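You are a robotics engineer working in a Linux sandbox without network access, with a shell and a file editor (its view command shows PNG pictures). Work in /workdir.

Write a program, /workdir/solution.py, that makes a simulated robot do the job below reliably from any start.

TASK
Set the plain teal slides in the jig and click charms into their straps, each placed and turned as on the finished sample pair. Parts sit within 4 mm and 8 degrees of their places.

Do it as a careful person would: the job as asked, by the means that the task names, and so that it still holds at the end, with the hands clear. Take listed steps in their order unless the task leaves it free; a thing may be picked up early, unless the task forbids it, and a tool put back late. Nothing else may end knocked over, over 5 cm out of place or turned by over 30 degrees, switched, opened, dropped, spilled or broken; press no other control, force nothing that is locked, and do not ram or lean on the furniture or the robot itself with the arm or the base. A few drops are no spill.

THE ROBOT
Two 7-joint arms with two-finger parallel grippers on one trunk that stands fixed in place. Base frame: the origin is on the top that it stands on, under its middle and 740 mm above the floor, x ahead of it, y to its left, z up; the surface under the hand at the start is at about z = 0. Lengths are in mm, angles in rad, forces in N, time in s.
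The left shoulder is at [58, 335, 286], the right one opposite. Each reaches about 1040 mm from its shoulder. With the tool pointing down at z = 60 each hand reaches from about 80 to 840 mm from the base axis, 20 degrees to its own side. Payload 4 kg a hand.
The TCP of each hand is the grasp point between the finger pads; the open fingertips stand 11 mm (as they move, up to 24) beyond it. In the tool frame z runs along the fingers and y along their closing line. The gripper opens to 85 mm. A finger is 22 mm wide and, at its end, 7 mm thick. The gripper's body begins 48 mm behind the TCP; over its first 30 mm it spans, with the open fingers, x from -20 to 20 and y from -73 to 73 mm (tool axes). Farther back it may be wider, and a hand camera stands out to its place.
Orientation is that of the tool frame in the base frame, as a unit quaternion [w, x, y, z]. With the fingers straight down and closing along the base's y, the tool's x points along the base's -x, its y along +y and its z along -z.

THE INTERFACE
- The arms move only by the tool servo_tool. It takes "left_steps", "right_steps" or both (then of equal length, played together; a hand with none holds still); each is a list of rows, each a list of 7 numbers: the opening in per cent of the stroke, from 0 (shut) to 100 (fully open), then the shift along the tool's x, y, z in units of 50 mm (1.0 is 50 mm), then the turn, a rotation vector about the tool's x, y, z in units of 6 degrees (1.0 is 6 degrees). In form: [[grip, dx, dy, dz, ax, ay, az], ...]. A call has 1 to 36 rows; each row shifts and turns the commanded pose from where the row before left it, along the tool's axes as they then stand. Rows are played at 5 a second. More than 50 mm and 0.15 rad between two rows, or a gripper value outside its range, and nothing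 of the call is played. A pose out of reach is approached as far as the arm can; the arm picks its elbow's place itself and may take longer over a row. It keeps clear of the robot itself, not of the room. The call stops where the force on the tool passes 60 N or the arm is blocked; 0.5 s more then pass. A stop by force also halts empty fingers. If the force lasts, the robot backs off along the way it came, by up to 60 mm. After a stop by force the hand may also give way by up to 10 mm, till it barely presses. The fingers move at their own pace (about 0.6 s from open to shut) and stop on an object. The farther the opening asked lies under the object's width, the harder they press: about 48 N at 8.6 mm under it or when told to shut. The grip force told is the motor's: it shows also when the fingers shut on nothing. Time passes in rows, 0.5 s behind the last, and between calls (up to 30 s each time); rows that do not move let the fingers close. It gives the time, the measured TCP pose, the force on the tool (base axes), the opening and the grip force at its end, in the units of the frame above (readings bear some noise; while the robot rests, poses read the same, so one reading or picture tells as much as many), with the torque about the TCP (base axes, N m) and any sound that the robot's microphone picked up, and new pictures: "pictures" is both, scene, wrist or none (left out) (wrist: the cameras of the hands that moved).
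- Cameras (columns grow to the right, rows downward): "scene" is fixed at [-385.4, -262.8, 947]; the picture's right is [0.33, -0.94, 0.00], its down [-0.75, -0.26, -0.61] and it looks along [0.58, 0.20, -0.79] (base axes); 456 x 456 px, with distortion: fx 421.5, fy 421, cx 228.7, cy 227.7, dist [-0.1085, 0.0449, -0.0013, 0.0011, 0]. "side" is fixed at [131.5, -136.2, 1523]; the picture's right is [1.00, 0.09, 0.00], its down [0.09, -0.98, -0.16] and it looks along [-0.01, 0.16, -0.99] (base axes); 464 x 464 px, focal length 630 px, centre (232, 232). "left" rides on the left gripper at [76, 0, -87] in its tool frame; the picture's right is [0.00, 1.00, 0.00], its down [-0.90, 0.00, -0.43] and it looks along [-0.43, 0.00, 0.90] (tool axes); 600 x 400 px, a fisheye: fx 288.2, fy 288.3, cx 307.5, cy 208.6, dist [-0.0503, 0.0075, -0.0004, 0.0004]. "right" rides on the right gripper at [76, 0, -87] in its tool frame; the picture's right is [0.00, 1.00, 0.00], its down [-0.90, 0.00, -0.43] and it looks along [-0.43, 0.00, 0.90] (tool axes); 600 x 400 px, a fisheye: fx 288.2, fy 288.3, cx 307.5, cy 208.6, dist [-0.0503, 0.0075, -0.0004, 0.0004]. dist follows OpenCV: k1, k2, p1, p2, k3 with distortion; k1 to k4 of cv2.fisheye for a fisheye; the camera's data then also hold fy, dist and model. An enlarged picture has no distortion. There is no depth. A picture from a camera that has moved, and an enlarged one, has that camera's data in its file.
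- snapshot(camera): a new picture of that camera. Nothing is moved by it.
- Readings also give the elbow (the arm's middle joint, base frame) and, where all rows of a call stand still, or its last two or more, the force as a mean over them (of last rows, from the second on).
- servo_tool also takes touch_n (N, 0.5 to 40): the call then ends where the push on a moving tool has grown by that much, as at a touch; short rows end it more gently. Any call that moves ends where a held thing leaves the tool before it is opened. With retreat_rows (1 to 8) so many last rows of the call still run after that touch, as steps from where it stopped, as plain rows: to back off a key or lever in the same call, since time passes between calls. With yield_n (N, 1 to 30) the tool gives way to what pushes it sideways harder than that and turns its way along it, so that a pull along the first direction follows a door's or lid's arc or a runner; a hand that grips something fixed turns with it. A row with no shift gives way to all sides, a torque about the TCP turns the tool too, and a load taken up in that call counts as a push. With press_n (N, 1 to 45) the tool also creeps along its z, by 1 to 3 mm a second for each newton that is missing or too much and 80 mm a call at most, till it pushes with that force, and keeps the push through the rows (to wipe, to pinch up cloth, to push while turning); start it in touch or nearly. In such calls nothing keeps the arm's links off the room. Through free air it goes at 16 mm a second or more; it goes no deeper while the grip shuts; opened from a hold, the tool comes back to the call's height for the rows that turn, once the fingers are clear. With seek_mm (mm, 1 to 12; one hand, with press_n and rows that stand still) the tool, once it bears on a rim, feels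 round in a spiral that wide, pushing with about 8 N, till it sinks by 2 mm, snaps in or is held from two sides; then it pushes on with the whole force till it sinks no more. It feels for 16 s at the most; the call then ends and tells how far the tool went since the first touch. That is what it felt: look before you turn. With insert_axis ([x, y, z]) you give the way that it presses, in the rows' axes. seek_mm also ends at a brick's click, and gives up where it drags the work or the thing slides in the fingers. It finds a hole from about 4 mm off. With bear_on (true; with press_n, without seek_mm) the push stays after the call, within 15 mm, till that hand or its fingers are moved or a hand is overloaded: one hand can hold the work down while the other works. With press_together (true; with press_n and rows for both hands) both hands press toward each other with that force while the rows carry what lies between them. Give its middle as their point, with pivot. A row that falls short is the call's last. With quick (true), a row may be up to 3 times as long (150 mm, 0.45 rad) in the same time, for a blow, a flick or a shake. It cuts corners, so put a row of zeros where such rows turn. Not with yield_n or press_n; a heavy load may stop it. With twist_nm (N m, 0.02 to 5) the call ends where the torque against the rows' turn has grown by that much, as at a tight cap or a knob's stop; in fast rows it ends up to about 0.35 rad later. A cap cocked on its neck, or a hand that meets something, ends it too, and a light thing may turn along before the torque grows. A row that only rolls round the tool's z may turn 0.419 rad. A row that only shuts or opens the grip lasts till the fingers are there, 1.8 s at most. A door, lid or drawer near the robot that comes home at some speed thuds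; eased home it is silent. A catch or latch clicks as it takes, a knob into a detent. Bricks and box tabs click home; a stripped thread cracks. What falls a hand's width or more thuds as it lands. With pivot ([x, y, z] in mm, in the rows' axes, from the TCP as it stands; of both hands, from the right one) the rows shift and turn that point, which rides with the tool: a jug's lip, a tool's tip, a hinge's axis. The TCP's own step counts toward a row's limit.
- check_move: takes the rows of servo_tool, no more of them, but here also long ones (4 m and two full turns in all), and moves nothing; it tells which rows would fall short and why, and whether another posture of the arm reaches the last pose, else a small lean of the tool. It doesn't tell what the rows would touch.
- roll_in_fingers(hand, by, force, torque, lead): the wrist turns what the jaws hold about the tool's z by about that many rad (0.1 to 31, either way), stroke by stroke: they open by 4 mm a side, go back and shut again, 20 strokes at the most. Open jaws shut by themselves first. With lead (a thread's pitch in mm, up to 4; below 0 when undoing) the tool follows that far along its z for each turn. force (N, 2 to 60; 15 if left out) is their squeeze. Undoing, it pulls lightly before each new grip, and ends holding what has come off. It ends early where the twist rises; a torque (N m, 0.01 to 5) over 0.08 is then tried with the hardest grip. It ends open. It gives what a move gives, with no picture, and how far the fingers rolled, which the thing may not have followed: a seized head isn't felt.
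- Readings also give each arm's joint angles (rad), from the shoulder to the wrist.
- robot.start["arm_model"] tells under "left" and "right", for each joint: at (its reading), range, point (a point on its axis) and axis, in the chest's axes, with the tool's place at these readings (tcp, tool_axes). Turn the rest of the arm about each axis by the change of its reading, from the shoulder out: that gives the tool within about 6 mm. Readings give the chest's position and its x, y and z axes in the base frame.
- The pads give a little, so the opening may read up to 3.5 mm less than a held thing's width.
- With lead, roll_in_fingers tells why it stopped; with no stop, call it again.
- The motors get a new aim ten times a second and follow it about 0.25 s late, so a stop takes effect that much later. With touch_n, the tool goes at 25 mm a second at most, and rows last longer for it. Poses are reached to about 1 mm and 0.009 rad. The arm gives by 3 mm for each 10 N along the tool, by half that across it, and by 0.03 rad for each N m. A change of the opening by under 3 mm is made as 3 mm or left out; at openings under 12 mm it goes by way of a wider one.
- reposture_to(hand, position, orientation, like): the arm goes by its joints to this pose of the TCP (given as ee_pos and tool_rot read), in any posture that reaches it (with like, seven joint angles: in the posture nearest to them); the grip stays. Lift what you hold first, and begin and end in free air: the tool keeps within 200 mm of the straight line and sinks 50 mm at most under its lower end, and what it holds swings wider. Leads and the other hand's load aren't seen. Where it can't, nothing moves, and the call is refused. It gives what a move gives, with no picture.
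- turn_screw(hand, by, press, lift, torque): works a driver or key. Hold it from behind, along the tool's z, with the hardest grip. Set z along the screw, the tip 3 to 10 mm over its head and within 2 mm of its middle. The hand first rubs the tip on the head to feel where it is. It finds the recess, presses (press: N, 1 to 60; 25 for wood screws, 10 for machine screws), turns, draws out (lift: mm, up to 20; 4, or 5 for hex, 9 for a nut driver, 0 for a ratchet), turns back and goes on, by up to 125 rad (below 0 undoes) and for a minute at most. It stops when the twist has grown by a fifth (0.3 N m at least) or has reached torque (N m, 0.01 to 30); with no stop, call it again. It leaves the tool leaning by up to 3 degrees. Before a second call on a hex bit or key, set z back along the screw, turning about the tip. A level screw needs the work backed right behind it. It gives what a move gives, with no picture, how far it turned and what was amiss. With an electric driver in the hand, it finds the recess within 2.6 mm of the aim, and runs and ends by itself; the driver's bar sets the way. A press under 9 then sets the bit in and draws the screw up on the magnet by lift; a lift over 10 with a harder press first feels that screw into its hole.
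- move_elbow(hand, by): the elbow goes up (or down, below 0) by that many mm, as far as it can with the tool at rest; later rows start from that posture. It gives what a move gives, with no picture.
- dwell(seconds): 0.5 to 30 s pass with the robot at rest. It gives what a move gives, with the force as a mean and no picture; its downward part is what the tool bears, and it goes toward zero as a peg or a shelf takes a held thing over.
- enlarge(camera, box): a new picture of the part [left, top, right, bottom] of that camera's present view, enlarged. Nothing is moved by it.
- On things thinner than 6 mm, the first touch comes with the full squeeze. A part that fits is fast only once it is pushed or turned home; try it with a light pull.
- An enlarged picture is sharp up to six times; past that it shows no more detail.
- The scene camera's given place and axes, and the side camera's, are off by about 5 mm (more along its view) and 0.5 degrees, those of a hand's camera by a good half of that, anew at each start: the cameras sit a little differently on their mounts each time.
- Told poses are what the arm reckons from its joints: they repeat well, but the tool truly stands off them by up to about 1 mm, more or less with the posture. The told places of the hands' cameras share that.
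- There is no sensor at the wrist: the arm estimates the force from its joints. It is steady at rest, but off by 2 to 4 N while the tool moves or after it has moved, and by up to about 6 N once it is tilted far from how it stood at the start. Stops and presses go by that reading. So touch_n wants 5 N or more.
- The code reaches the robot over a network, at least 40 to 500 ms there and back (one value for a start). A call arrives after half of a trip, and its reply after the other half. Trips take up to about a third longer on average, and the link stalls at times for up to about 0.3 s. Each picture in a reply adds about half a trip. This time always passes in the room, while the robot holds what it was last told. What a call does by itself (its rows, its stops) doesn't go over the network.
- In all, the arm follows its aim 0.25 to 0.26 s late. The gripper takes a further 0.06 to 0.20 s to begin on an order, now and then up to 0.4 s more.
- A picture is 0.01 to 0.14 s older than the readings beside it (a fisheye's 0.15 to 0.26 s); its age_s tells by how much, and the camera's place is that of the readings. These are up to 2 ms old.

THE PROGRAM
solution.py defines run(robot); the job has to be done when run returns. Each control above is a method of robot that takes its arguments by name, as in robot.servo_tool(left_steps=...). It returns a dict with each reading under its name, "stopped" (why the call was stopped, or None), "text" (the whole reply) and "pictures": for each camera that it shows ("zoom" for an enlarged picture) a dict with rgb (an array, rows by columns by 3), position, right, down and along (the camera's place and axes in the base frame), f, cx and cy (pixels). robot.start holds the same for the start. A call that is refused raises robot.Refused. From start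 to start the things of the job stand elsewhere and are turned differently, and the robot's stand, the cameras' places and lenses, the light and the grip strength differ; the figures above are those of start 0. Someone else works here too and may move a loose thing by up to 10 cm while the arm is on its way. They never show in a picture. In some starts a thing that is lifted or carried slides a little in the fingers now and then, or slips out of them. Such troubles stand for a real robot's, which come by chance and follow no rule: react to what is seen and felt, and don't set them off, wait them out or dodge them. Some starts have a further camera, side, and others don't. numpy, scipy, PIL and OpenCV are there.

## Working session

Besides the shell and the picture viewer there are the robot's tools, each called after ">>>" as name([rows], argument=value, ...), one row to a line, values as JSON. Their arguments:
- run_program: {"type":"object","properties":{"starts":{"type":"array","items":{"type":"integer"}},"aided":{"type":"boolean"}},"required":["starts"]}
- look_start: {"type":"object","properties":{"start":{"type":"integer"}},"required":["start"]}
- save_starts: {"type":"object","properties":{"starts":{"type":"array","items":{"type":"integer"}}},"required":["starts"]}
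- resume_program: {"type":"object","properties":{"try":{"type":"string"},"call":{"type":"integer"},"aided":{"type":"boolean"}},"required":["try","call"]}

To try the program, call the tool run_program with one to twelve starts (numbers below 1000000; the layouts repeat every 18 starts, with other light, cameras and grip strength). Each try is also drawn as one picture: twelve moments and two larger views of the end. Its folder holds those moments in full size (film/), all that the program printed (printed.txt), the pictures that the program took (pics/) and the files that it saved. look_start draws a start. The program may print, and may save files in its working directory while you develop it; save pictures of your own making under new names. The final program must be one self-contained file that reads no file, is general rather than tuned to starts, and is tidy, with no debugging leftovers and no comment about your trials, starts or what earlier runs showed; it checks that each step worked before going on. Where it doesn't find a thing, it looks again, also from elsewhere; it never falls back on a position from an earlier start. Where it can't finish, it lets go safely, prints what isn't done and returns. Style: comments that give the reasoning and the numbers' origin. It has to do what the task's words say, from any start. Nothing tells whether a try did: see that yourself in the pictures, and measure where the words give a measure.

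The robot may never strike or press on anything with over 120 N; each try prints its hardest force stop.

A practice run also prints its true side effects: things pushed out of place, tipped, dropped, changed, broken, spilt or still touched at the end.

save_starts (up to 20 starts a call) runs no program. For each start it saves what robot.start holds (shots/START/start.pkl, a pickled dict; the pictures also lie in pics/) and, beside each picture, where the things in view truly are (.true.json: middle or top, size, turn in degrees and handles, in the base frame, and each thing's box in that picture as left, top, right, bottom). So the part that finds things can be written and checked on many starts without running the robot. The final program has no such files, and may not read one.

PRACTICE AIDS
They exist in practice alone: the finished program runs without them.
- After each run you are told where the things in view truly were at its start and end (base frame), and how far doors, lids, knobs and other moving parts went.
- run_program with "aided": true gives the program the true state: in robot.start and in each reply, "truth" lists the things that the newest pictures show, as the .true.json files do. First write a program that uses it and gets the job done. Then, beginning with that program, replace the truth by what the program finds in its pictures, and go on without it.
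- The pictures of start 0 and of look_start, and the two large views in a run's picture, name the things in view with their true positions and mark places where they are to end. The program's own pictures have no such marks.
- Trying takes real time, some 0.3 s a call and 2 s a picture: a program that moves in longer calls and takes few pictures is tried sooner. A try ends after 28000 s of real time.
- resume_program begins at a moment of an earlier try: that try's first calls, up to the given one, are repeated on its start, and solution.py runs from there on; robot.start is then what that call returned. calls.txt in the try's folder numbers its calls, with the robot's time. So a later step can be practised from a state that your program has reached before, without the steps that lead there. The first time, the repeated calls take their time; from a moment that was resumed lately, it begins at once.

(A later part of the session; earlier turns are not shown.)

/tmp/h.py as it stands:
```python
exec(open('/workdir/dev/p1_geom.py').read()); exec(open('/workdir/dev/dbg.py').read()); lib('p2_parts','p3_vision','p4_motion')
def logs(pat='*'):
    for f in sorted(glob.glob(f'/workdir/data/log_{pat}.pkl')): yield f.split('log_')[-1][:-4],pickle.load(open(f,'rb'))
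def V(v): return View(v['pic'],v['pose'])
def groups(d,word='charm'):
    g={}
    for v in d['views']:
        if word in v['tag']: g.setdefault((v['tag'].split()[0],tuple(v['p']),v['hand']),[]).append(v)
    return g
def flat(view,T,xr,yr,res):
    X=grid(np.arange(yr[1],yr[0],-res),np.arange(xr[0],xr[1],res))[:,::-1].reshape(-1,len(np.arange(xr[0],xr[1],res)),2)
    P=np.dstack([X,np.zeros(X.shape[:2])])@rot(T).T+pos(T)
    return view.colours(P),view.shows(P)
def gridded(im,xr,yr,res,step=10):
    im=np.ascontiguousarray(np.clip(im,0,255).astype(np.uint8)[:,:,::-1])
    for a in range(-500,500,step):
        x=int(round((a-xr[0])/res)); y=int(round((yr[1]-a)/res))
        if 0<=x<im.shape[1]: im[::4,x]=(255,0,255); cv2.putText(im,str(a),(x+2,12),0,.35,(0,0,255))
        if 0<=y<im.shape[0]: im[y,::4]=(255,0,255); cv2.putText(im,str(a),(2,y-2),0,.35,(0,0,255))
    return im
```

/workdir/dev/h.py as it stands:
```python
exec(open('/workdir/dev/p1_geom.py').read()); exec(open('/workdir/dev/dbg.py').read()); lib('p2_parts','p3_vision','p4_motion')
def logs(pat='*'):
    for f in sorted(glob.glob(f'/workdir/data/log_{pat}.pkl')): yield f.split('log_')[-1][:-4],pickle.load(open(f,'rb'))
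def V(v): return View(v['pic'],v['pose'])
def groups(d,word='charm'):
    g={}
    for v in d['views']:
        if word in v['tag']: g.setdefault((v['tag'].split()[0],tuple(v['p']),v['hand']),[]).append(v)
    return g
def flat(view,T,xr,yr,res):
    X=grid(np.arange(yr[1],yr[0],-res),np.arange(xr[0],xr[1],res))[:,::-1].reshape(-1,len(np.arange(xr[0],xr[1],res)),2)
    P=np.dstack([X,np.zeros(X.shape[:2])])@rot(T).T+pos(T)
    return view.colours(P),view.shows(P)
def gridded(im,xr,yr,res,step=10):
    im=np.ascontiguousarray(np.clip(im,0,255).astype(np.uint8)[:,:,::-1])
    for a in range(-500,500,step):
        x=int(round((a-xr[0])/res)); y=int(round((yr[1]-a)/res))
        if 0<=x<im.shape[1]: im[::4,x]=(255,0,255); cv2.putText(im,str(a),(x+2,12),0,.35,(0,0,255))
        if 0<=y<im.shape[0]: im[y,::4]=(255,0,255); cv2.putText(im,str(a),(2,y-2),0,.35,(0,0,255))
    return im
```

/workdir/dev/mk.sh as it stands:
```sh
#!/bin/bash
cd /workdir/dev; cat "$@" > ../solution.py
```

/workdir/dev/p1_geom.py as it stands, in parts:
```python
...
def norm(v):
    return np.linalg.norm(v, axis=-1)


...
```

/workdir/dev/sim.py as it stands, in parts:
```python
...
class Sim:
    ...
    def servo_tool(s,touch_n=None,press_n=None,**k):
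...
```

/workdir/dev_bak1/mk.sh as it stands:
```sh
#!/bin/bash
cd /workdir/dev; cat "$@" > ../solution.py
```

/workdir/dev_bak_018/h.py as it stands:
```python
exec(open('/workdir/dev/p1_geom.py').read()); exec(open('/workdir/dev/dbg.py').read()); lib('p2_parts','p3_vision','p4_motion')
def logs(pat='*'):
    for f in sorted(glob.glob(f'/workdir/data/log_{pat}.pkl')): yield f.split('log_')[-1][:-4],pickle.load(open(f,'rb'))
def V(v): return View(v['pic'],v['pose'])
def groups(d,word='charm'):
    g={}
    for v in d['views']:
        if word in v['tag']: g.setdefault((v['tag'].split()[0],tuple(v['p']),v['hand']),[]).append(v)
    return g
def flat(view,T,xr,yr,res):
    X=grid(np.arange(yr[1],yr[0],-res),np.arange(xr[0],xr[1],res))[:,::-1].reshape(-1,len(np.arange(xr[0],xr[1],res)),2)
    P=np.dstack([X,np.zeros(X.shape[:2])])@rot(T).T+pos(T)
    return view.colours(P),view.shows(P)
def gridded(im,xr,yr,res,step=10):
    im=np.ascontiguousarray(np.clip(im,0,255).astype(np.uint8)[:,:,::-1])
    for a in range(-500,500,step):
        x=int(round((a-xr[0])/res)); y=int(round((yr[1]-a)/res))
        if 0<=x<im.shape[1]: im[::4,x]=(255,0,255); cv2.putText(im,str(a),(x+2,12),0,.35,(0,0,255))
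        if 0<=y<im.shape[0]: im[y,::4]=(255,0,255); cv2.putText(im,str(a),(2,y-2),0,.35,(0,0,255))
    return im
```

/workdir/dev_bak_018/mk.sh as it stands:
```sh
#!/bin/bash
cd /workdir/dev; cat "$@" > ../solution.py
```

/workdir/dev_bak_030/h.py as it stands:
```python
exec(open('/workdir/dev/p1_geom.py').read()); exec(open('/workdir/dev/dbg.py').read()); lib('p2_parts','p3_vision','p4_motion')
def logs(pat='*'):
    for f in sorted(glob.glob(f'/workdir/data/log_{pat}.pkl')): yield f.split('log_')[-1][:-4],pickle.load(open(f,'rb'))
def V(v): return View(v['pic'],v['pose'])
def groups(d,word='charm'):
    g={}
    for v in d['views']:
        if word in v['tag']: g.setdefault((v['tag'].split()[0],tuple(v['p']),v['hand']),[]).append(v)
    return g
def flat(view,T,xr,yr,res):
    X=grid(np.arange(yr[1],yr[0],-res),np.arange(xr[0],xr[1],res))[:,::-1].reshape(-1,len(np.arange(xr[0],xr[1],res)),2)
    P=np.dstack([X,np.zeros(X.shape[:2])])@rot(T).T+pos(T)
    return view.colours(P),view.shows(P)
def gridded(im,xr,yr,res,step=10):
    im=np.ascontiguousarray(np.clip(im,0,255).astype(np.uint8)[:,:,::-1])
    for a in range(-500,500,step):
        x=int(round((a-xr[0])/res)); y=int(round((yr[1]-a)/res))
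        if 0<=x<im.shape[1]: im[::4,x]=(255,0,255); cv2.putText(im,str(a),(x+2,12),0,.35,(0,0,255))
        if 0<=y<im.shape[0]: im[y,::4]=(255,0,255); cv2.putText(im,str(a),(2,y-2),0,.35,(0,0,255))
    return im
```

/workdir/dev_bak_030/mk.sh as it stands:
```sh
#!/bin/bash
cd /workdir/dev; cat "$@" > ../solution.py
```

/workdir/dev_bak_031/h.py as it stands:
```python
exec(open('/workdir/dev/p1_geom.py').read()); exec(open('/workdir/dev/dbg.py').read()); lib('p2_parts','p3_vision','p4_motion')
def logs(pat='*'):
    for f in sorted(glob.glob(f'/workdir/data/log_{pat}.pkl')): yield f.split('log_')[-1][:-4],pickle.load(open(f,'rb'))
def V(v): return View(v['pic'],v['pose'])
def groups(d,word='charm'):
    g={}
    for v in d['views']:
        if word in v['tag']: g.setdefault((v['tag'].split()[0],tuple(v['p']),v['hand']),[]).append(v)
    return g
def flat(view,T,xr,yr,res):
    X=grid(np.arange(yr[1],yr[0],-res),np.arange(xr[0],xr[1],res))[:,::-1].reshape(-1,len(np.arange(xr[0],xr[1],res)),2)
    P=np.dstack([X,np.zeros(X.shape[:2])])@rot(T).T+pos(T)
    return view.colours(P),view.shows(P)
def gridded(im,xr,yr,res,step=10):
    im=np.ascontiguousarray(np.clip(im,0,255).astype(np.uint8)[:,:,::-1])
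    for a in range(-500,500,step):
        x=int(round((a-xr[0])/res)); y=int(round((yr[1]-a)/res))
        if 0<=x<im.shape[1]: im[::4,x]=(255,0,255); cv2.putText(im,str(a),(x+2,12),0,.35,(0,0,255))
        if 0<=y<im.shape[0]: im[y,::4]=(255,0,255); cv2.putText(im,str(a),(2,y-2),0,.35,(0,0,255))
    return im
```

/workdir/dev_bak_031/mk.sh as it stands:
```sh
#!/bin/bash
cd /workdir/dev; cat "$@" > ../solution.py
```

```bash
cd /workdir && ls runs/031_start27 && for d in runs/031_*; do echo "== $d"; grep -E "Setback|pop|thud|hidden|Not done" $d/printed.txt | cut -c1-200; done
```

```text
calls.txt
film
film.png
pics
printed.txt
solution.py
views.pkl
== runs/031_start27
 199   312   > servo_tool stopped in row 14 (left hand): the held thing left the tool; the commanded pose is now the measured one ['heard: thud']
Setback: something slipped out of the left hand.
== runs/031_start29
Setback: something slipped out of the left hand.
Setback: the left hand did not get there (None).
Setback: the fingers shut to 0.0 mm on the star charm.
== runs/031_start31
Setback: the flower charm missed its hole.
Setback: the flower charm is not where it was.
== runs/031_start36
Setback: something slipped out of the right hand.
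== runs/031_start38
== runs/031_start39
Setback: something slipped out of the right hand.
Setback: something slipped out of the left hand.
Setback: the fish charm missed its hole.
Setback: the fish charm missed its hole.
== runs/031_start40
Setback: something slipped out of the right hand.
== runs/031_start41
 355   631 refit left slide hidden
== runs/031_start42
Setback: something slipped out of the right hand.
 239   498   > servo_tool stopped in row 10 (left hand): the held thing left the tool; the commanded pose is now the measured one ['heard: thud']
Setback: something slipped out of the left hand.
Setback: the heart charm is not where it was.
== runs/031_start44
Setback: the fingers met something 7.7 mm short of the left slide.
Setback: the star charm is not where it was.
== runs/031_start46
== runs/031_start48
Setback: something slipped out of the left hand.
```

View /workdir/runs/031_start39/film.png

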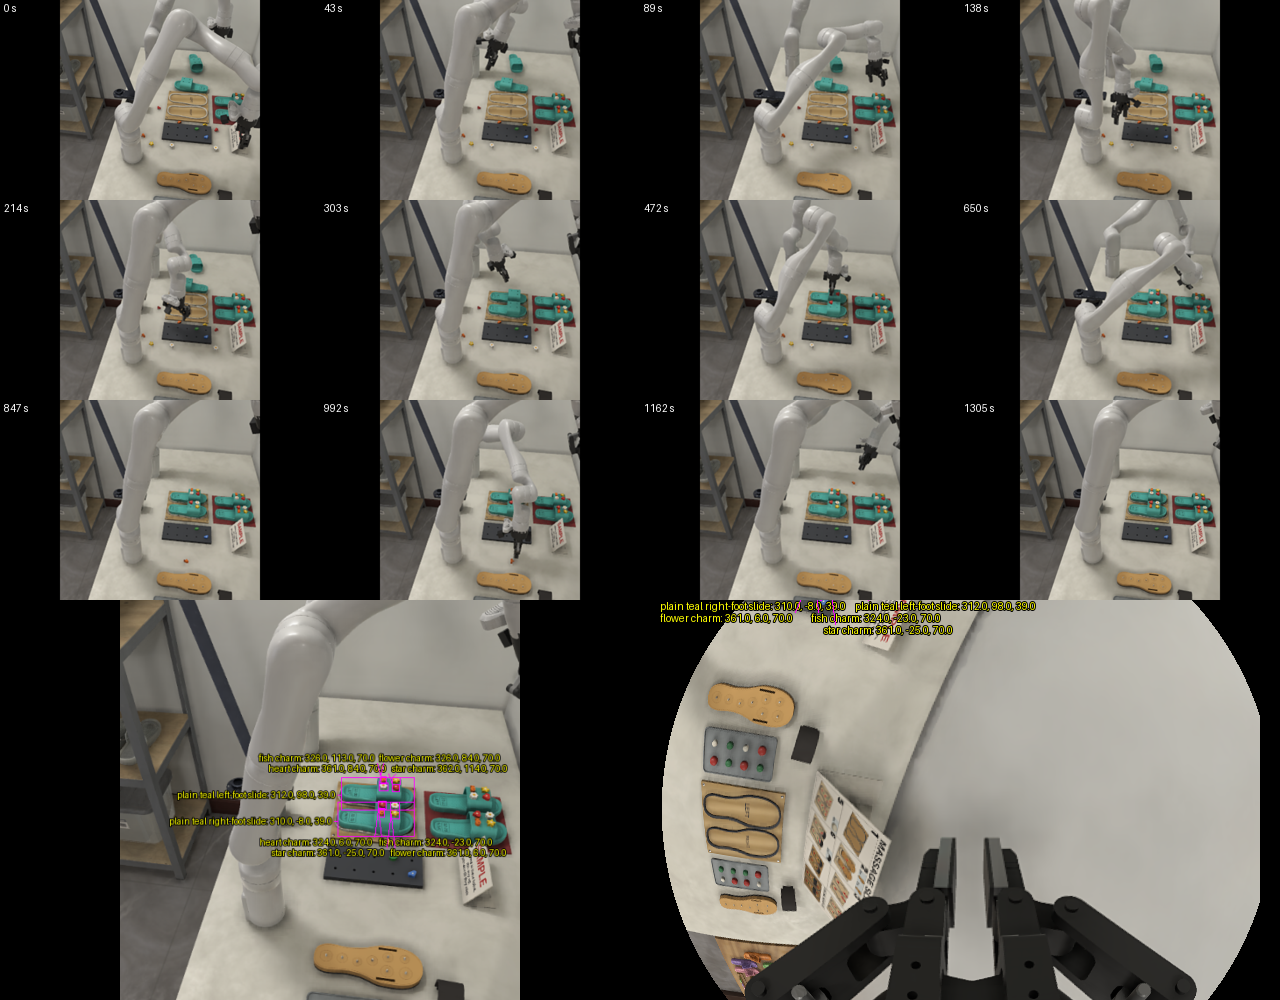

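```bash
cd /workdir && grep -n -B22 -A8 "missed its hole" runs/031_start39/printed.txt | cut -c1-170; echo; grep -n -B18 -A22 "missed its hole" runs/031_start31/printed.txt | cut -c1-170
```

```text
203- 510   994 refit fish charm [-0.8 -0.9 -0.1] [-0.  -0.   0.4] 0.97 160 [0 0]
204- 513  1000 shut 0.58 5.9 34.3
205- 516  1004   > servo_tool stopped in row 7 (left hand): the held thing left the tool; the commanded pose is now the measured one []
206-Setback: something slipped out of the left hand.
207- 523  1016 inspect right [ 372.9 -309.2    0. ] 170
208- 529  1022 charm fish [ 388. -284.   10.] 0.89 [ 389.8 -283.8    9.9] [ 0. -0. -1.]
209- 529  1022 plan: handover to right slide
210- 529  1022 take fish charm right 0.18 lean 45.0 width 6.0
211- 534  1042 refit fish charm [-1.   1.  -1.2] [ 1.  -0.4  0.3] 0.96 179 [0 0]
212- 537  1048 shut 0.44 5.9 33.6
213- 546  1066 take fish charm left 1.7 lean 67.0 width 14.2
214- 553  1079 refit fish charm [-1.5 -0.1 -0.7] [-0.6 -1.1  0.8] 0.97 158 [1.4 2.4]
215- 556  1085 shut 0.59 14.0 35.9
216- 563  1097 refit fish charm [-1.1  0.1 -0.4] [-0.8  1.7 -2.9] 0.92 118 [0 0]
217- 564  1097 refit right slide [-1.4 -1.6 -0. ] [ 0.  -0.  -0.1] 1.0 26 [0 0]
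218- 566  1101 insert short 6.28 [-0.2  0.  -0.3] [0. 0. 0.]
219- 569  1105 insert short 8.38 [ 1.3  0.1 -1.2] [ 0.  -2.4  0. ]
220- 572  1109 insert short 8.34 [ 0.5 -0.5 -0.8] [-0.   2.4  0. ]
221- 575  1113 insert short 8.3 [-1.1  0.5  0. ] [ 2.1 -1.2  0. ]
222- 578  1117 insert short 8.08 [-1.4 -0.1 -1.3] [-2.1  1.2  0. ]
223- 581  1121 insert short 8.29 [-0.6  0.5 -0.6] [2.1 1.2 0. ]
224- 584  1125 insert short 8.19 [ 0.6  1.1 -0.9] [-2.1 -1.2  0. ]
225:Setback: the fish charm missed its hole.
226- 595  1143 inspect left [469.2 270.5   0. ] 170
227- 601  1150 charm fish [470. 272.  10.] 0.84 [469.3 271.6   8.2] [0. 0. 1.]
228- 601  1150 plan: direct to right slide
229- 601  1150 take fish charm left 0.89 lean 1.0 width 14.2
230- 605  1164 refit fish charm [ 0.2  0.  -0. ] [ 0.5 -1.5  0.5] 0.97 158 [0 0]
231- 608  1170 shut 0.82 13.7 36.4
232- 612  1176 refit fish charm [-0.7  0.3 -0.5] [-0.7  2.2 -9.2] 0.93 121 [0 0]
233- 613  1176 refit right slide [-0.4  0.6 -0. ] [ 0. -0.  0.] 1.0 26 [0 0]
234- 615  1180 insert short 5.81 [-1.   0.6 -0.1] [0. 0. 0.]
235- 618  1184 insert short 8.02 [-1.6 -0.2 -1.1] [-0.1 -2.4  0. ]
236- 621  1189 insert short 7.91 [ 0.8  0.7 -1.3] [0.1 2.4 0. ]
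237- 624  1192 insert short 7.62 [-0.1 -0.6 -0.3] [ 2.1 -1.2  0. ]
238- 627  1197 insert short 7.92 [-1.2 -0.5 -0.3] [-2.1  1.2  0. ]
239- 630  1201 insert short 7.91 [-0.9 -0.4 -0.2] [2.1 1.2 0. ]
240- 633  1205 insert short 7.77 [-0.4 -0.7 -0.3] [-2.1 -1.2  0. ]
241:Setback: the fish charm missed its hole.
242- 644  1223 inspect left [469.9 270.1   0. ] 170
243- 650  1230 charm fish [472. 270.  10.] 0.72 [470.  270.6   7.9] [-0. -0.  1.]
244- 650  1230 plan: direct to right slide
245- 650  1230 take fish charm left 1.78 lean 1.0 width 14.2
246- 654  1244 refit fish charm [-0.1  0.2 -0.1] [-0.   0.4  0.1] 0.97 150 [0 0]
247- 657  1250 shut 0.61 13.7 35.6
248- 661  1256 refit fish charm [-1.4 -0.3 -0.1] [-0.2  0.8 -4.4] 0.9 120 [0 0]
249- 662  1256 refit right slide [ 0.1 -0.8 -0. ] [ 0.  0. -0.] 1.0 26 [0 0]

129- 322   685 press 28 [ 0.1 -0.3 -2.5] [-2.  -8.1 26.6] 1
130- 323   687 ===== the flower charm on the right slide
131- 323   687 plan: handover to right slide
132- 323   687 take flower charm right 0.17 lean 30.0 width 6.0
133- 328   711 refit flower charm [ 1.   0.2 -0.2] [-0.1  0.6 -0.1] 0.86 84 [0 0]
134- 331   717 shut 0.49 5.9 39.1
135- 338   736 take flower charm left 1.92 lean 75.0 width 21.3
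136- 342   744 refit flower charm [ 0.3  0.6 -0.2] [0.8 2.9 1.7] 0.95 184 [0 0]
137- 345   751 shut 1.24 21.1 40.5
138- 352   766 refit flower charm [-0.1 -0.3  0.1] [-0.4  0.1 -0.7] 0.81 149 [0 0]
139- 353   766 refit right slide [ 1.  -0.5 -0. ] [ 0.  0. -0.] 1.0 78 [0 0]
140- 355   771 insert short 6.0 [ 1.   0.  -1.5] [0. 0. 0.]
141- 358   775 insert short 8.19 [-3.8 -0.1 -2. ] [2.4 0.  0. ]
142- 361   780 insert short 8.05 [-1.5 -1.9 -2.4] [-2.4 -0.   0. ]
143- 364   784 insert short 8.15 [-0.9  0.1  0. ] [1.2 2.1 0. ]
144- 367   788 insert short 7.84 [-0.5  1.5  0. ] [-1.2 -2.1  0. ]
145- 370   793 insert short 8.05 [-1.7  1.1 -1.7] [-1.2  2.1  0. ]
146- 373   798 insert short 6.57 [-1.  -0.4 -0.3] [ 1.2 -2.1  0. ]
147:Setback: the flower charm missed its hole.
148- 383   814 inspect left [408.9 211.3   0. ] 170
149- 389   821 charm flower [408. 210.  12.] 0.97 [409.  210.9   7.9] [-0. -0.  1.]
150- 389   821 plan: direct to right slide
151- 389   821 take flower charm left 1.8 lean 1.0 width 21.3
152- 393   836 refit flower charm [0. 0. 0.] [0. 0. 0.] 0.0 185 [ 1.4 -2.4]
153- 393   836     thought [409.  210.9   7.9]
154- 393   836     truth flower charm [275.0, 34.0, 70.0] -90.0 0
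155- 393   836     truth flower charm [474.0, 198.0, 11.0] 92.0 90
156-Setback: the flower charm is not where it was.
157- 397   843 inspect left [409.  210.9   0. ] 170
158- 403   850 charm flower [470. 196.  12.] 0.96 [474.8 196.8  10.8] [-1. -0.  0.]
159- 403   850 plan: handover to right slide
160- 403   850 take flower charm right 0.68 lean 15.0 width 6.0
161- 409   865 refit flower charm [-0.   1.2  0.1] [-0.2 -0.7 -0.2] 0.75 118 [ 1.4 -2.4]
162- 412   873 shut 1.49 5.9 39.2
163- 415   880 take flower charm left 1.93 lean 45.0 width 21.3
164- 420   893 refit flower charm [ 1.2  1.  -0.8] [0.9 0.3 0.4] 0.98 184 [0 0]
165- 423   899 shut 0.18 21.1 41.2
166- 432   921 refit flower charm [ 0.2 -0.4  0.5] [-0.3  3.   1.7] 0.91 134 [0 0]
167- 433   921 refit right slide [ 0.7 -0.  -0. ] [ 0.   0.  -0.3] 1.0 78 [0 0]
168- 435   926 insert short 0.87 [-2.6 -2.2 -1.2] [0. 0. 0.]
169- 438   930 refit flower charm [-0.9 -0.4 -0.3] [ 0.1 -0.2 -0.2] 0.99 184 [0 0]
```

```bash
cd /workdir && grep -B8 -A10 "did not get there\|shut to 0.0" runs/031_start29/printed.txt | cut -c1-170; echo; grep -B8 -A14 "met something\|not where it was" runs/031_start44/printed.txt | cut -c1-170; echo;  grep -B8 -A8 "not where it was" runs/031_start42/printed.txt | cut -c1-170; cat /tmp/t4.py
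```

```text
 354   671 plan: relocate
 354   671 take star charm left 1.25 lean 20.0 width 24.4
 360   695 refit star charm [-0.5 -0.3 -0.4] [-0.  -0.5 -0.6] 0.94 189 [0 0]
 363   701 shut 0.95 23.6 48.2
 372   720 inspect right [ 289.9 -418.3    0. ] 170
 378   726 charm star [ 292. -420.   10.] 0.97 [ 290.3 -418.7    7.4] [ 0.3 -0.6  0.7]
 378   726 plan: relocate
 378   726 take star charm left 1.26 lean 20.0 width 24.4
Setback: the left hand did not get there (None).
 388   761 inspect right [ 290.3 -418.7    0. ] 170
 394   767 charm star [ 292. -420.   10.] 0.97 [ 290.3 -418.7    7.1] [ 0.3 -0.6  0.7]
 394   767 plan: relocate
 394   767 take star charm left 0.92 lean 20.0 width 24.4
 400   789 refit star charm [-0.6 -0.4 -0.3] [-0.4 -0.4 -0.3] 0.91 189 [0 0]
 403   795 shut 0.71 23.6 47.6
 412   815 inspect right [ 289.6 -418.8    0. ] 170
 418   821 charm star [ 292. -420.   10.] 0.95 [ 290.5 -418.6    7.1] [ 0.3 -0.6  0.7]
 418   821 plan: relocate
 418   821 take star charm left 1.25 lean 20.0 width 24.2
--
 448   902 refit star charm [-0.2 -0.  -0.4] [-0.4 -1.5 -0.4] 0.92 189 [0 0]
 451   909 shut 0.59 23.6 48.3
 462   930 inspect right [ 411.  -420.2    0. ] 170
 468   937 charm star [ 414. -422.   10.] 0.64 [ 414.7 -425.5   13.6] [-0.3  0.6 -0.7]
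 468   937 plan: handover to left slide
 468   937 take star charm right 0.69 lean 2.0 width 6.0
 474   964 refit star charm [-1.  -0.5  0. ] [ 0.5  0.9 -0.3] 0.85 185 [0 0]
 477   970 shut 0.45 0.0 38.1
Setback: the fingers shut to 0.0 mm on the star charm.
 483   979 inspect right [ 413.7 -426.     0. ] 170
 490   986 charm star [ 412. -422.   10.] 0.85 [ 411.  -420.3    7.3] [ 0.3 -0.6  0.7]
 490   986 plan: direct to left slide
 490   986 take star charm right 0.52 lean 14.0 width 24.0
 494   996 refit star charm [-0.2 -0.  -0. ] [ 0.4 -0.2 -0.2] 0.97 185 [0 0]
 497  1002 shut 0.88 23.6 48.0
 501  1009 refit star charm [-0.2  0.1  0.3] [-0.2 -0.2  0.2] 0.84 174 [0 0]
 502  1009 refit left slide [ 1.  -3.1  0. ] [ 0.  -0.   0.6] 0.83 52 [0 0]
 504  1013 insert short 1.97 [ 0.1 -0.1  6.1] [0. 0. 0.]
 507  1017 refit star charm [0.1 0.2 0.2] [0.1 0.1 0.5] 0.93 178 [0 0]

 131   222 seat short 4.27
 136   228 inspect right [308.2  -8.   37. ] 135
 136   228 refit right slide [ 1.9  0.9 -0. ] [-0.   0.  -0.1] 0.81 270 [0 0]
 136   228 refit Jig [1.4 0.5 0. ] [ 0.   0.  -0.6] 0.89 457 [0 0]
 136   228 misfit right slide [1.1 0.5 0. ] 0.47 abs [310.1  -7.    9. ] [311.6  45.5  -0. ]
 136   228     truth plain teal right-foot slide [310.0, -7.0, 39.0] -89.0 0
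 136   228 take left slide left -0.19 lean 0.0 width 78.0
 142   239 refit left slide [ 0.5  0.1 -1.5] [ 0.3 -2.  -0.4] 0.91 223 [0 0]
Setback: the fingers met something 7.7 mm short of the left slide.
 149   249 inspect left [423.1 450.9  -0. ] 170
 152   253 inspect left [364. 388.  30.] 141
 152   253 flat [361.9 382.6  -0. ] 33.6 [0.76, 0.4, 0.31, 0.27]
 152   253 flat [361.9 382.6  -0. ] 33.6 [0.76, 0.38, 0.29, 0.28]
 152   253 refit left slide [-0.  0. -0.] [-0. -0. -0.] 0.77 271 [ 1.4 -2.4]
 152   253 slide 1 False [361.9 382.6  -0. ] 33.62 [-0.   0.  57.3]
 152   253 take left slide left -0.35 lean 0.0 width 78.0
 156   260 refit left slide [ 0.4  1.1 -1.3] [ 0.4 -1.8 -0.5] 0.92 224 [0 0]
 160   269 shut 0.66 50.9 18.2
 164   273 refit left slide [-1.   0.1  1.9] [0.5 0.8 0. ] 0.9 211 [0 0]
 166   277 seat short 4.46
 171   283 inspect left [310.1  98.5  37. ] 135
 171   283 refit left slide [-0.2 -0.7 -0. ] [-0.  -0.   0.4] 0.89 271 [0 0]
 171   283 refit Jig [-1.1 -0.4 -0. ] [ 0.  -0.   0.6] 0.91 363 [0 0]
--
 319   563 plan: direct to right slide
 319   563 take star charm left 1.34 lean 1.0 width 24.0
 325   577 refit star charm [-0.9  0.5  0.3] [-0.2  0.   0.4] 0.97 178 [0 0]
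 328   582 shut 0.67 24.0 38.1
 332   586 refit star charm [-2.3  1.4  0.3] [  7.5   4.1 -10.3] 0.4 155 [ 1.4 -2.4]
 332   586     thought [361.  -21.9  99.4]
 332   586     truth star charm [360.0, -23.0, 99.0] 179.0 0
 332   586     truth star charm [359.0, 114.0, 70.0] 54.0 0
Setback: the star charm is not where it was.
 341   602 inspect left [499.  269.2   0. ] 170
 347   607 charm star [498. 270.  10.] 0.86 [499.  268.9   8.1] [-0.  0.  1.]
 347   607 plan: direct to right slide
 347   607 take star charm left 1.8 lean 1.0 width 23.0
 352   629 refit star charm [-0.8 -0.3 -0.1] [0.4 0.8 0.1] 0.98 181 [0 0]
 355   635 shut 0.18 22.8 37.7
 359   641 refit star charm [ 0.3  0.2 -0.2] [0.1 0.5 1. ] 0.91 147 [0 0]
 360   641 refit right slide [0.8 0.8 0. ] [-0.  -0.   0.6] 1.0 52 [0 0]
 362   645 insert short 1.4 [ 0.  -1.1  5.9] [0. 0. 0.]
 365   648 refit star charm [-0.1 -0.7 -0.2] [ 0.2 -0.1 -0.1] 0.97 180 [0 0]
 365   648 offset 1.2 0.2
 370   656 press 20 [ 1.4 -0.2 -0.6] [-3.3  3.  20.5] 0
 371   658   > servo_tool None ['heard: snap']
 371   658 press 28 [ 1.  -0.1 -1.7] [-3.6  5.6 28.1] 1

 245   506 inspect left [384.1 102.9   0. ] 170
 251   513 charm heart [450. 176.  10.] 0.76 [445.2 179.7  10.2] [ 0.7 -0.7 -0. ]
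 251   513 plan: handover to right slide
 251   513 take heart charm left 0.69 lean 2.0 width 6.0
 255   528 refit heart charm [0. 0. 0.] [0. 0. 0.] 0.0 173 [ 1.4 -2.4]
 255   528     thought [445.2 179.7  10.2]
 255   528     truth heart charm [397.0, 148.0, 11.0] -133.0 90
 255   528     truth heart charm [91.0, -250.0, 11.0] -97.0 90
Setback: the heart charm is not where it was.
 259   535 inspect left [445.2 179.7   0. ] 170
 265   540 charm heart [402. 146.  10.] 0.94 [397.3 148.3   9.8] [ 0.7 -0.7  0. ]
 265   540 plan: handover to right slide
 265   540 take heart charm right 0.58 lean 15.0 width 6.0
 272   558 refit heart charm [-0.2  0.1 -0. ] [ 0.1 -0.1 -0.2] 0.9 173 [0 0]
 275   564 shut 0.82 6.1 40.7
 278   571 take heart charm left 1.69 lean 45.0 width 21.4
 282   577 refit heart charm [ 0.6  1.  -1.5] [ 0.3 -0.4  0.1] 0.98 149 [0 0]
exec(open('/workdir/dev/h.py').read()); exec(open('/workdir/dev/rv.py').read())
d=pickle.load(open(sys.argv[1]+'/views.pkl','rb')); want=list(map(int,sys.argv[2:])); ims=[]
for c in want:
    vs=[v for v in d if v['call']==c]; v=vs[0]
    w=View.__new__(View); w.rgb=cv2.imdecode(v['rgb'],1).astype(np.float32); w.f,w.centre,w.pose=v['f'],v['c'],v['cam']
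    im=np.ascontiguousarray(w.rgb.astype(np.uint8)[:,:,::-1])
    for v,col in zip([v for v in vs if v['e'] is not None],[(255,0,255),(0,0,255),(255,0,0)]): im=draw(w,v['e'],v['pose'],col,im)
    s=760/max(im.shape[:2]); im=cv2.resize(im,None,fx=s,fy=s); o=np.zeros((760,760,3),np.uint8); o[:im.shape[0],:im.shape[1]]=im[:760,:760]; cv2.putText(o,str(c),(5,25),0,.8,(0,255,255),2); ims.append(o)
while len(ims)%2: ims.append(0*ims[0])
cv2.imwrite('/tmp/a.png',np.vstack([np.hstack(ims[i:i+2]) for i in range(0,len(ims),2)]))
```

```bash
cd /workdir && sed -n '562,572p;611,616p' runs/031_start39/calls.txt | cut -c1-420; echo; sed -n '352,357p;371,375p' runs/031_start31/calls.txt | cut -c1-420; cat runs/03[01]_*/printed.txt | grep "insert short" | awk '{print int($5*2)/2}' | sort -n | uniq -c
```

```text
562 1096.9 s servo_tool
563 1097.2 s enlarge
564 1097.9 s enlarge
565 1099.6 s servo_tool
566 1101.3 s servo_tool
567 1102.4 s servo_tool
568 1103.6 s servo_tool
569 1105.2 s servo_tool
570 1106.3 s servo_tool
571 1107.5 s servo_tool
572 1109.0 s servo_tool
611 1175.7 s servo_tool
612 1175.9 s enlarge
613 1176.7 s enlarge
614 1178.4 s servo_tool
615 1180.3 s servo_tool
616 1181.5 s servo_tool

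352 766.1 s enlarge
353 767.0 s enlarge
354 768.9 s servo_tool
355 770.8 s servo_tool
356 772.1 s servo_tool
357 773.4 s servo_tool
371 794.5 s servo_tool
372 795.8 s servo_tool
373 797.7 s servo_tool
374 799.0 s servo_tool
375 799.7 s check_move
      5 0
     25 0.5
     64 1
     57 1.5
     14 2
      3 2.5
      2 3
      1 4
      1 5.5
      2 6
      1 6.5
      8 7.5
     15 8
      2 8.5
      2 9.5
```

```bash
cd /workdir && python /tmp/t4.py runs/031_start39 563 564 612 613
```

```text
(no output)
```

View /tmp/a.png

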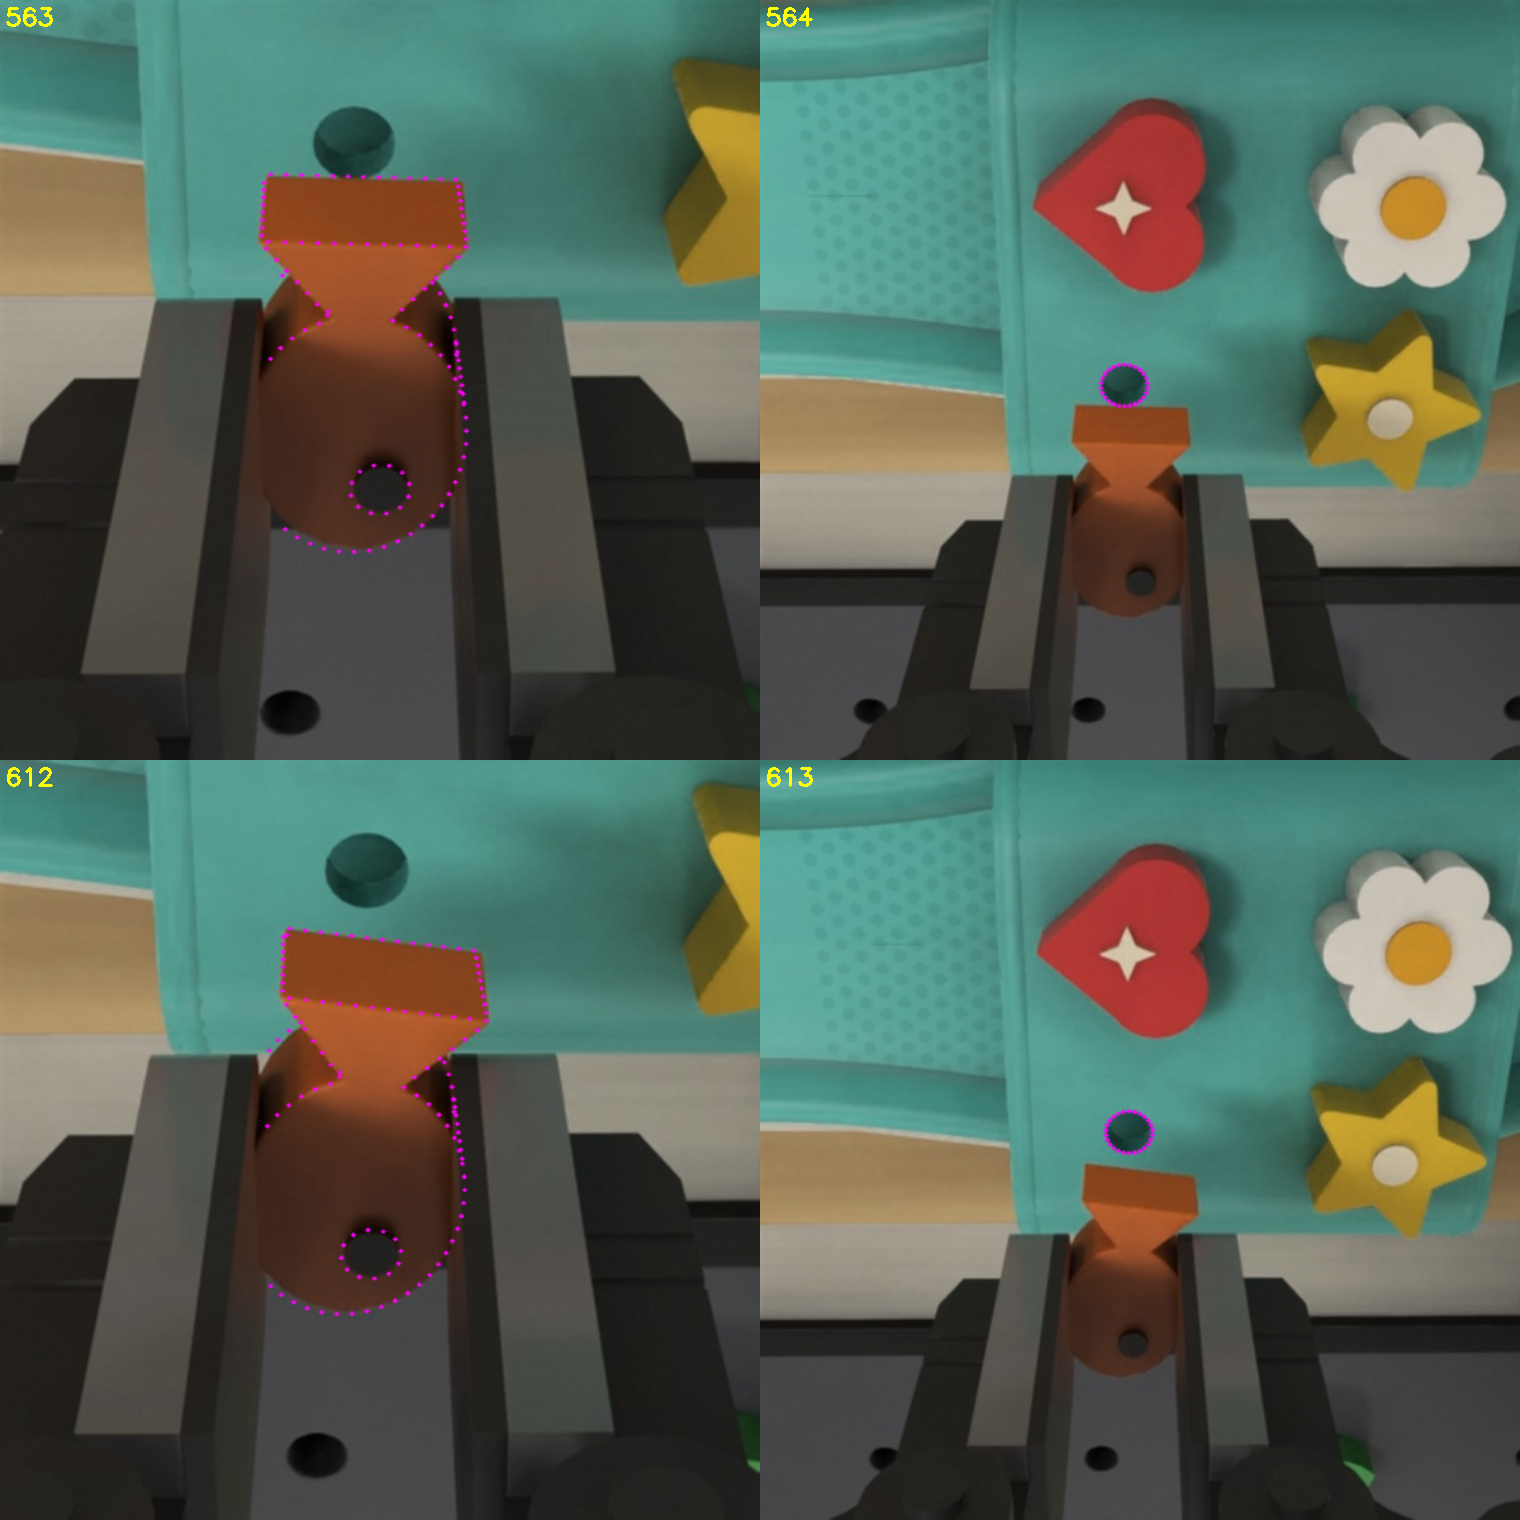

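```bash
cd /workdir && cat > dev/x13.py <<'EOF'
import numpy as np
from scipy.spatial.transform import Rotation
np.set_printoptions(precision=2, suppress=True)
def run(robot):
    st = dict(robot.start)
    R = Rotation.from_quat(np.roll(st['left_tool_rot'], -1)).as_matrix()
    p0 = np.array(st['left_ee_pos'])
    print('start', p0, st['left_force'])
    def go(to, step, **k):
        d = p0 + to - np.array(st['left_ee_pos']); n = max(1, int(np.ceil(np.linalg.norm(d) / step)))
        rows = [[0, *(R.T @ d / n / 50), 0, 0, 0]] * n + [[0] * 7]
        r = robot.servo_tool(left_steps=rows, **k); st.update(r)
        print(to, k, '->', np.array(r['left_ee_pos']) - p0, r['left_force'], r['stopped'])
        return r
    D = np.array([0, 0, -12.0])
    print(go(D, 3, touch_n=8)['text'])
    go(D, 3, touch_n=8)
    go(D, 3, touch_n=14)
    for off in [(0, 0), (0, 0), (.8, 0), (-.8, 0), (0, .8), (0, -.8)]:
        o = np.array([*off, 0])
        print('--', off)
        go(np.array(st['left_ee_pos']) - p0 + (0, 0, 14), 10)
        go(o, 10)
        r = go(o + D, 3, touch_n=8)
        if np.array(r['left_ee_pos'])[2] - p0[2] > -9:
            go(o + D, 3, touch_n=14)
EOF
dev/mk.sh x13.py
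```

```text
(no output)
```

>>> resume_program(try="031_start39", call=565, aided=true)

```text
start 39: the program ran to its end; ended at 1132 s after 22 calls; force stops 0; side effects: charm left fish is still touched; picture: runs/032_start39/film.png
truly, at the start (base frame, mm): plain teal left-foot slide middle [345.0, 476.0, 30.0], turned -168.0 degrees; plain teal right-foot slide middle [325.0, 211.0, 30.0], turned 82.0 degrees; star charm middle [139.0, -255.0, 9.0], turned 39.0 degrees; heart charm middle [141.0, 4.0, 8.0], turned -39.0 degrees; fish charm middle [268.0, -88.0, 7.0], turned 31.0 degrees; flower charm middle [462.0, -244.0, 9.0], turned 136.0 degrees; flower charm middle [243.0, -253.0, 9.0], turned -118.0 degrees; star charm middle [412.0, -92.0, 10.0], turned -1.0 degrees; heart charm middle [475.0, -121.0, 11.0], turned 50.0 degrees; fish charm middle [87.0, -207.0, 7.0], turned 126.0 degrees; sandal strap middle [485.0, -520.0, 35.0], turned -95.0 degrees; sample sign middle [584.0, -175.0, 46.0], turned -90.0 degrees; cloud charm middle [415.0, -186.0, 15.0], turned -150.0 degrees; left-foot massage sole middle [315.0, -445.0, 15.0], turned -92.0 degrees; leaf charm middle [365.0, -135.0, 15.0], turned -75.0 degrees; large red knob middle [372.0, -561.0, 12.0], turned -90.0 degrees
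truly, at the end (base frame, mm): plain teal left-foot slide middle [312.0, 98.0, 39.0], turned -90.0 degrees; plain teal right-foot slide middle [311.0, -8.0, 39.0], turned -89.0 degrees; star charm middle [362.0, 114.0, 70.0], turned -18.0 degrees; heart charm middle [361.0, 84.0, 70.0], turned -88.0 degrees; fish charm middle [326.0, -25.0, 78.0], turned -91.0 degrees; flower charm middle [326.0, 84.0, 70.0], turned 150.0 degrees; flower charm middle [362.0, 7.0, 70.0], turned -89.0 degrees; star charm middle [362.0, -23.0, 70.0], turned -161.0 degrees; heart charm middle [325.0, 7.0, 70.0], turned -89.0 degrees; fish charm middle [326.0, 113.0, 70.0], turned -92.0 degrees; leaf charm middle [365.0, -135.0, 15.0], turned -75.0 degrees; charm rack middle [315.0, -160.0, 7.0], turned -90.0 degrees; cloud charm middle [415.0, -186.0, 15.0], turned -150.0 degrees; finished right-foot sample middle [575.0, -8.0, 38.0], turned -90.0 degrees; finished left-foot sample middle [575.0, 98.0, 38.0], turned -90.0 degrees; sample sign middle [584.0, -175.0, 46.0], turned -90.0 degrees
.0]
chest axes: [[1.0, 0.0, 0.0], [0.0, 1.0, 0.0], [0.0, 0.0, 1.0]]
stopped in row 4 (left hand): the force on the tool changed by as much as was asked; the commanded pose now lies on the row's line, as far along as the tool got
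[  0.   0. -12.] {'touch_n': 8} -> [-1.   0.2 -5.8] [-0.5, -0.5, -1.8] stopped in row 4 (left hand): the force on the tool changed by as much as was asked; the commanded pose now lies on the row's line, as far along as the tool got
[  0.   0. -12.] {'touch_n': 14} -> [ -0.5  -0.2 -10.1] [-2.0, 0.7, 3.5] None
-- (0, 0)
[-0.5 -0.2  3.9] {} -> [0.3 0.4 2. ] [-1.2, 0.5, -3.0] None
[0 0 0] {} -> [ 0.1 -0.1  0.3] [-0.9, -0.1, -2.7] None
[  0.   0. -12.] {'touch_n': 8} -> [  0.3  -0.7 -10.2] [-0.9, 0.8, 4.4] None
-- (0, 0)
[ 0.3 -0.7  3.8] {} -> [ 0.4 -0.7  2. ] [-0.1, 0.9, -2.5] None
[0 0 0] {} -> [-0.8  0.3 -0.3] [-0.4, -0.2, -1.8] None
[  0.   0. -12.] {'touch_n': 8} -> [ 0.1  0.3 -9.7] [0.0, -0.1, 0.1] stopped in row 5 (left hand): the force on the tool changed by as much as was asked; the commanded pose now lies on the row's line, as far along as the tool got
-- (0.8, 0)
[0.1 0.3 4.3] {} -> [0.1 0.4 4.3] [-0.9, 0.3, -2.7] None
[0.8 0.  0. ] {} -> [ 1.4  0.1 -0.4] [-0.6, -0.8, -1.9] None
[  0.8   0.  -12. ] {'touch_n': 8} -> [  0.8  -0.4 -10. ] [-0.6, 1.0, 3.2] None
-- (-0.8, 0)
[ 0.8 -0.4  4. ] {} -> [ 0.4 -0.6  2.3] [-0.9, -1.0, -3.1] None
[-0.8  0.   0. ] {} -> [-0.6  0.1 -0.1] [0.5, -0.5, -2.7] None
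[ -0.8   0.  -12. ] {'touch_n': 8} -> [-0.7 -0.3 -9.9] [-0.6, -0.8, 1.2] stopped in row 5 (left hand): the force on the tool changed by as much as was asked; the commanded pose now lies on the row's line, as far along as the tool got
-- (0, 0.8)
[-0.7 -0.3  4.1] {} -> [-0.9  0.1  3.6] [-0.2, 0.2, -2.1] None
[0.  0.8 0. ] {} -> [0.2 0.1 0.4] [-1.0, -0.6, -1.7] None
[  0.    0.8 -12. ] {'touch_n': 8} -> [  0.6   1.  -10. ] [-1.1, -0.7, 1.6] None
-- (0, -0.8)
[0.6 1.  4. ] {} -> [0.6 1.3 2.4] [-0.4, -0.1, -2.0] None
[ 0.  -0.8  0. ] {} -> [-0.5 -1.3 -0.3] [0.8, -0.9, -2.1] None
[  0.   -0.8 -12. ] {'touch_n': 8} -> [ 0.1 -1.5 -3.4] [-0.4, 0.4, -0.1] stopped in row 4 (left hand): the force on the tool changed by as much as was asked; the commanded pose now lies on the row's line, as far along as the tool got
[  0.   -0.8 -12. ] {'touch_n': 14} -> [ 0.2 -1.7 -3.4] [-1.8, 0.3, -2.1] stopped in row 4 (left hand): the force on the tool changed by as much as was asked; the commanded pose now lies on the row's line, as far along as the tool got
```

```bash
cd /workdir; cat runs/03[01]_*/printed.txt | grep " sample " | awk '{print $6}' | sort -n | head -12 | tr '\n' ' '; echo; cat runs/03[01]_*/printed.txt | grep " check " | awk '{print $NF}' | sort -n | head -12 | tr '\n' ' '; echo; ls runs/031_start27/pics | head -12; cat dev/h.py dev/rv.py dev/ed.py | head -80; cat runs/031_start27/pics/$(ls runs/031_start27/pics | grep zoom | grep json | head -1)
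```

```text
sample sample sample sample sample sample sample sample sample sample 0.59 0.6 
0.58 0.62 0.63 0.65 0.66 0.67 0.67 0.69 0.69 0.7 0.7 0.71 
000_left.json
000_left.png
000_right.json
000_right.png
000_scene.json
000_scene.png
000_side.json
000_side.png
001_left.json
001_left.png
002_right.json
002_right.png
exec(open('/workdir/dev/p1_geom.py').read()); exec(open('/workdir/dev/dbg.py').read()); lib('p2_parts','p3_vision','p4_motion')
def logs(pat='*'):
    for f in sorted(glob.glob(f'/workdir/data/log_{pat}.pkl')): yield f.split('log_')[-1][:-4],pickle.load(open(f,'rb'))
def V(v): return View(v['pic'],v['pose'])
def groups(d,word='charm'):
    g={}
    for v in d['views']:
        if word in v['tag']: g.setdefault((v['tag'].split()[0],tuple(v['p']),v['hand']),[]).append(v)
    return g
def flat(view,T,xr,yr,res):
    X=grid(np.arange(yr[1],yr[0],-res),np.arange(xr[0],xr[1],res))[:,::-1].reshape(-1,len(np.arange(xr[0],xr[1],res)),2)
    P=np.dstack([X,np.zeros(X.shape[:2])])@rot(T).T+pos(T)
    return view.colours(P),view.shows(P)
def gridded(im,xr,yr,res,step=10):
    im=np.ascontiguousarray(np.clip(im,0,255).astype(np.uint8)[:,:,::-1])
    for a in range(-500,500,step):
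        x=int(round((a-xr[0])/res)); y=int(round((yr[1]-a)/res))
        if 0<=x<im.shape[1]: im[::4,x]=(255,0,255); cv2.putText(im,str(a),(x+2,12),0,.35,(0,0,255))
        if 0<=y<im.shape[0]: im[y,::4]=(255,0,255); cv2.putText(im,str(a),(2,y-2),0,.35,(0,0,255))
    return im
def run_views(path):
    out={}
    for v in pickle.load(open(path+'/views.pkl','rb')):
        w=View.__new__(View); w.rgb=cv2.imdecode(v['rgb'],1).astype(np.float32); w.f,w.centre,w.pose=v['f'],v['c'],v['cam']; out[v['call']]=w
    return out
def sub(path,old,new,count=1):
    path='/workdir/dev/'+path; s=open(path).read(); assert old in s,(path,old[:60]); open(path,'w').write(s.replace(old,new,count))
def cut(path,a,b,new):
    path='/workdir/dev/'+path; s=open(path).read(); i=s.index(a); j=len(s) if b is None else s.index(b,i); open(path,'w').write(s[:i]+new+s[j:])
{"position": [477.4, 259.1, 689.1], "right": [-0.8016, 0.4174, -0.428], "down": [0.1315, 0.8216, 0.5548], "along": [0.5832, 0.3884, -0.7134], "f": 452.3, "cx": 297.0, "cy": 143.7, "age_s": 0.207}
```

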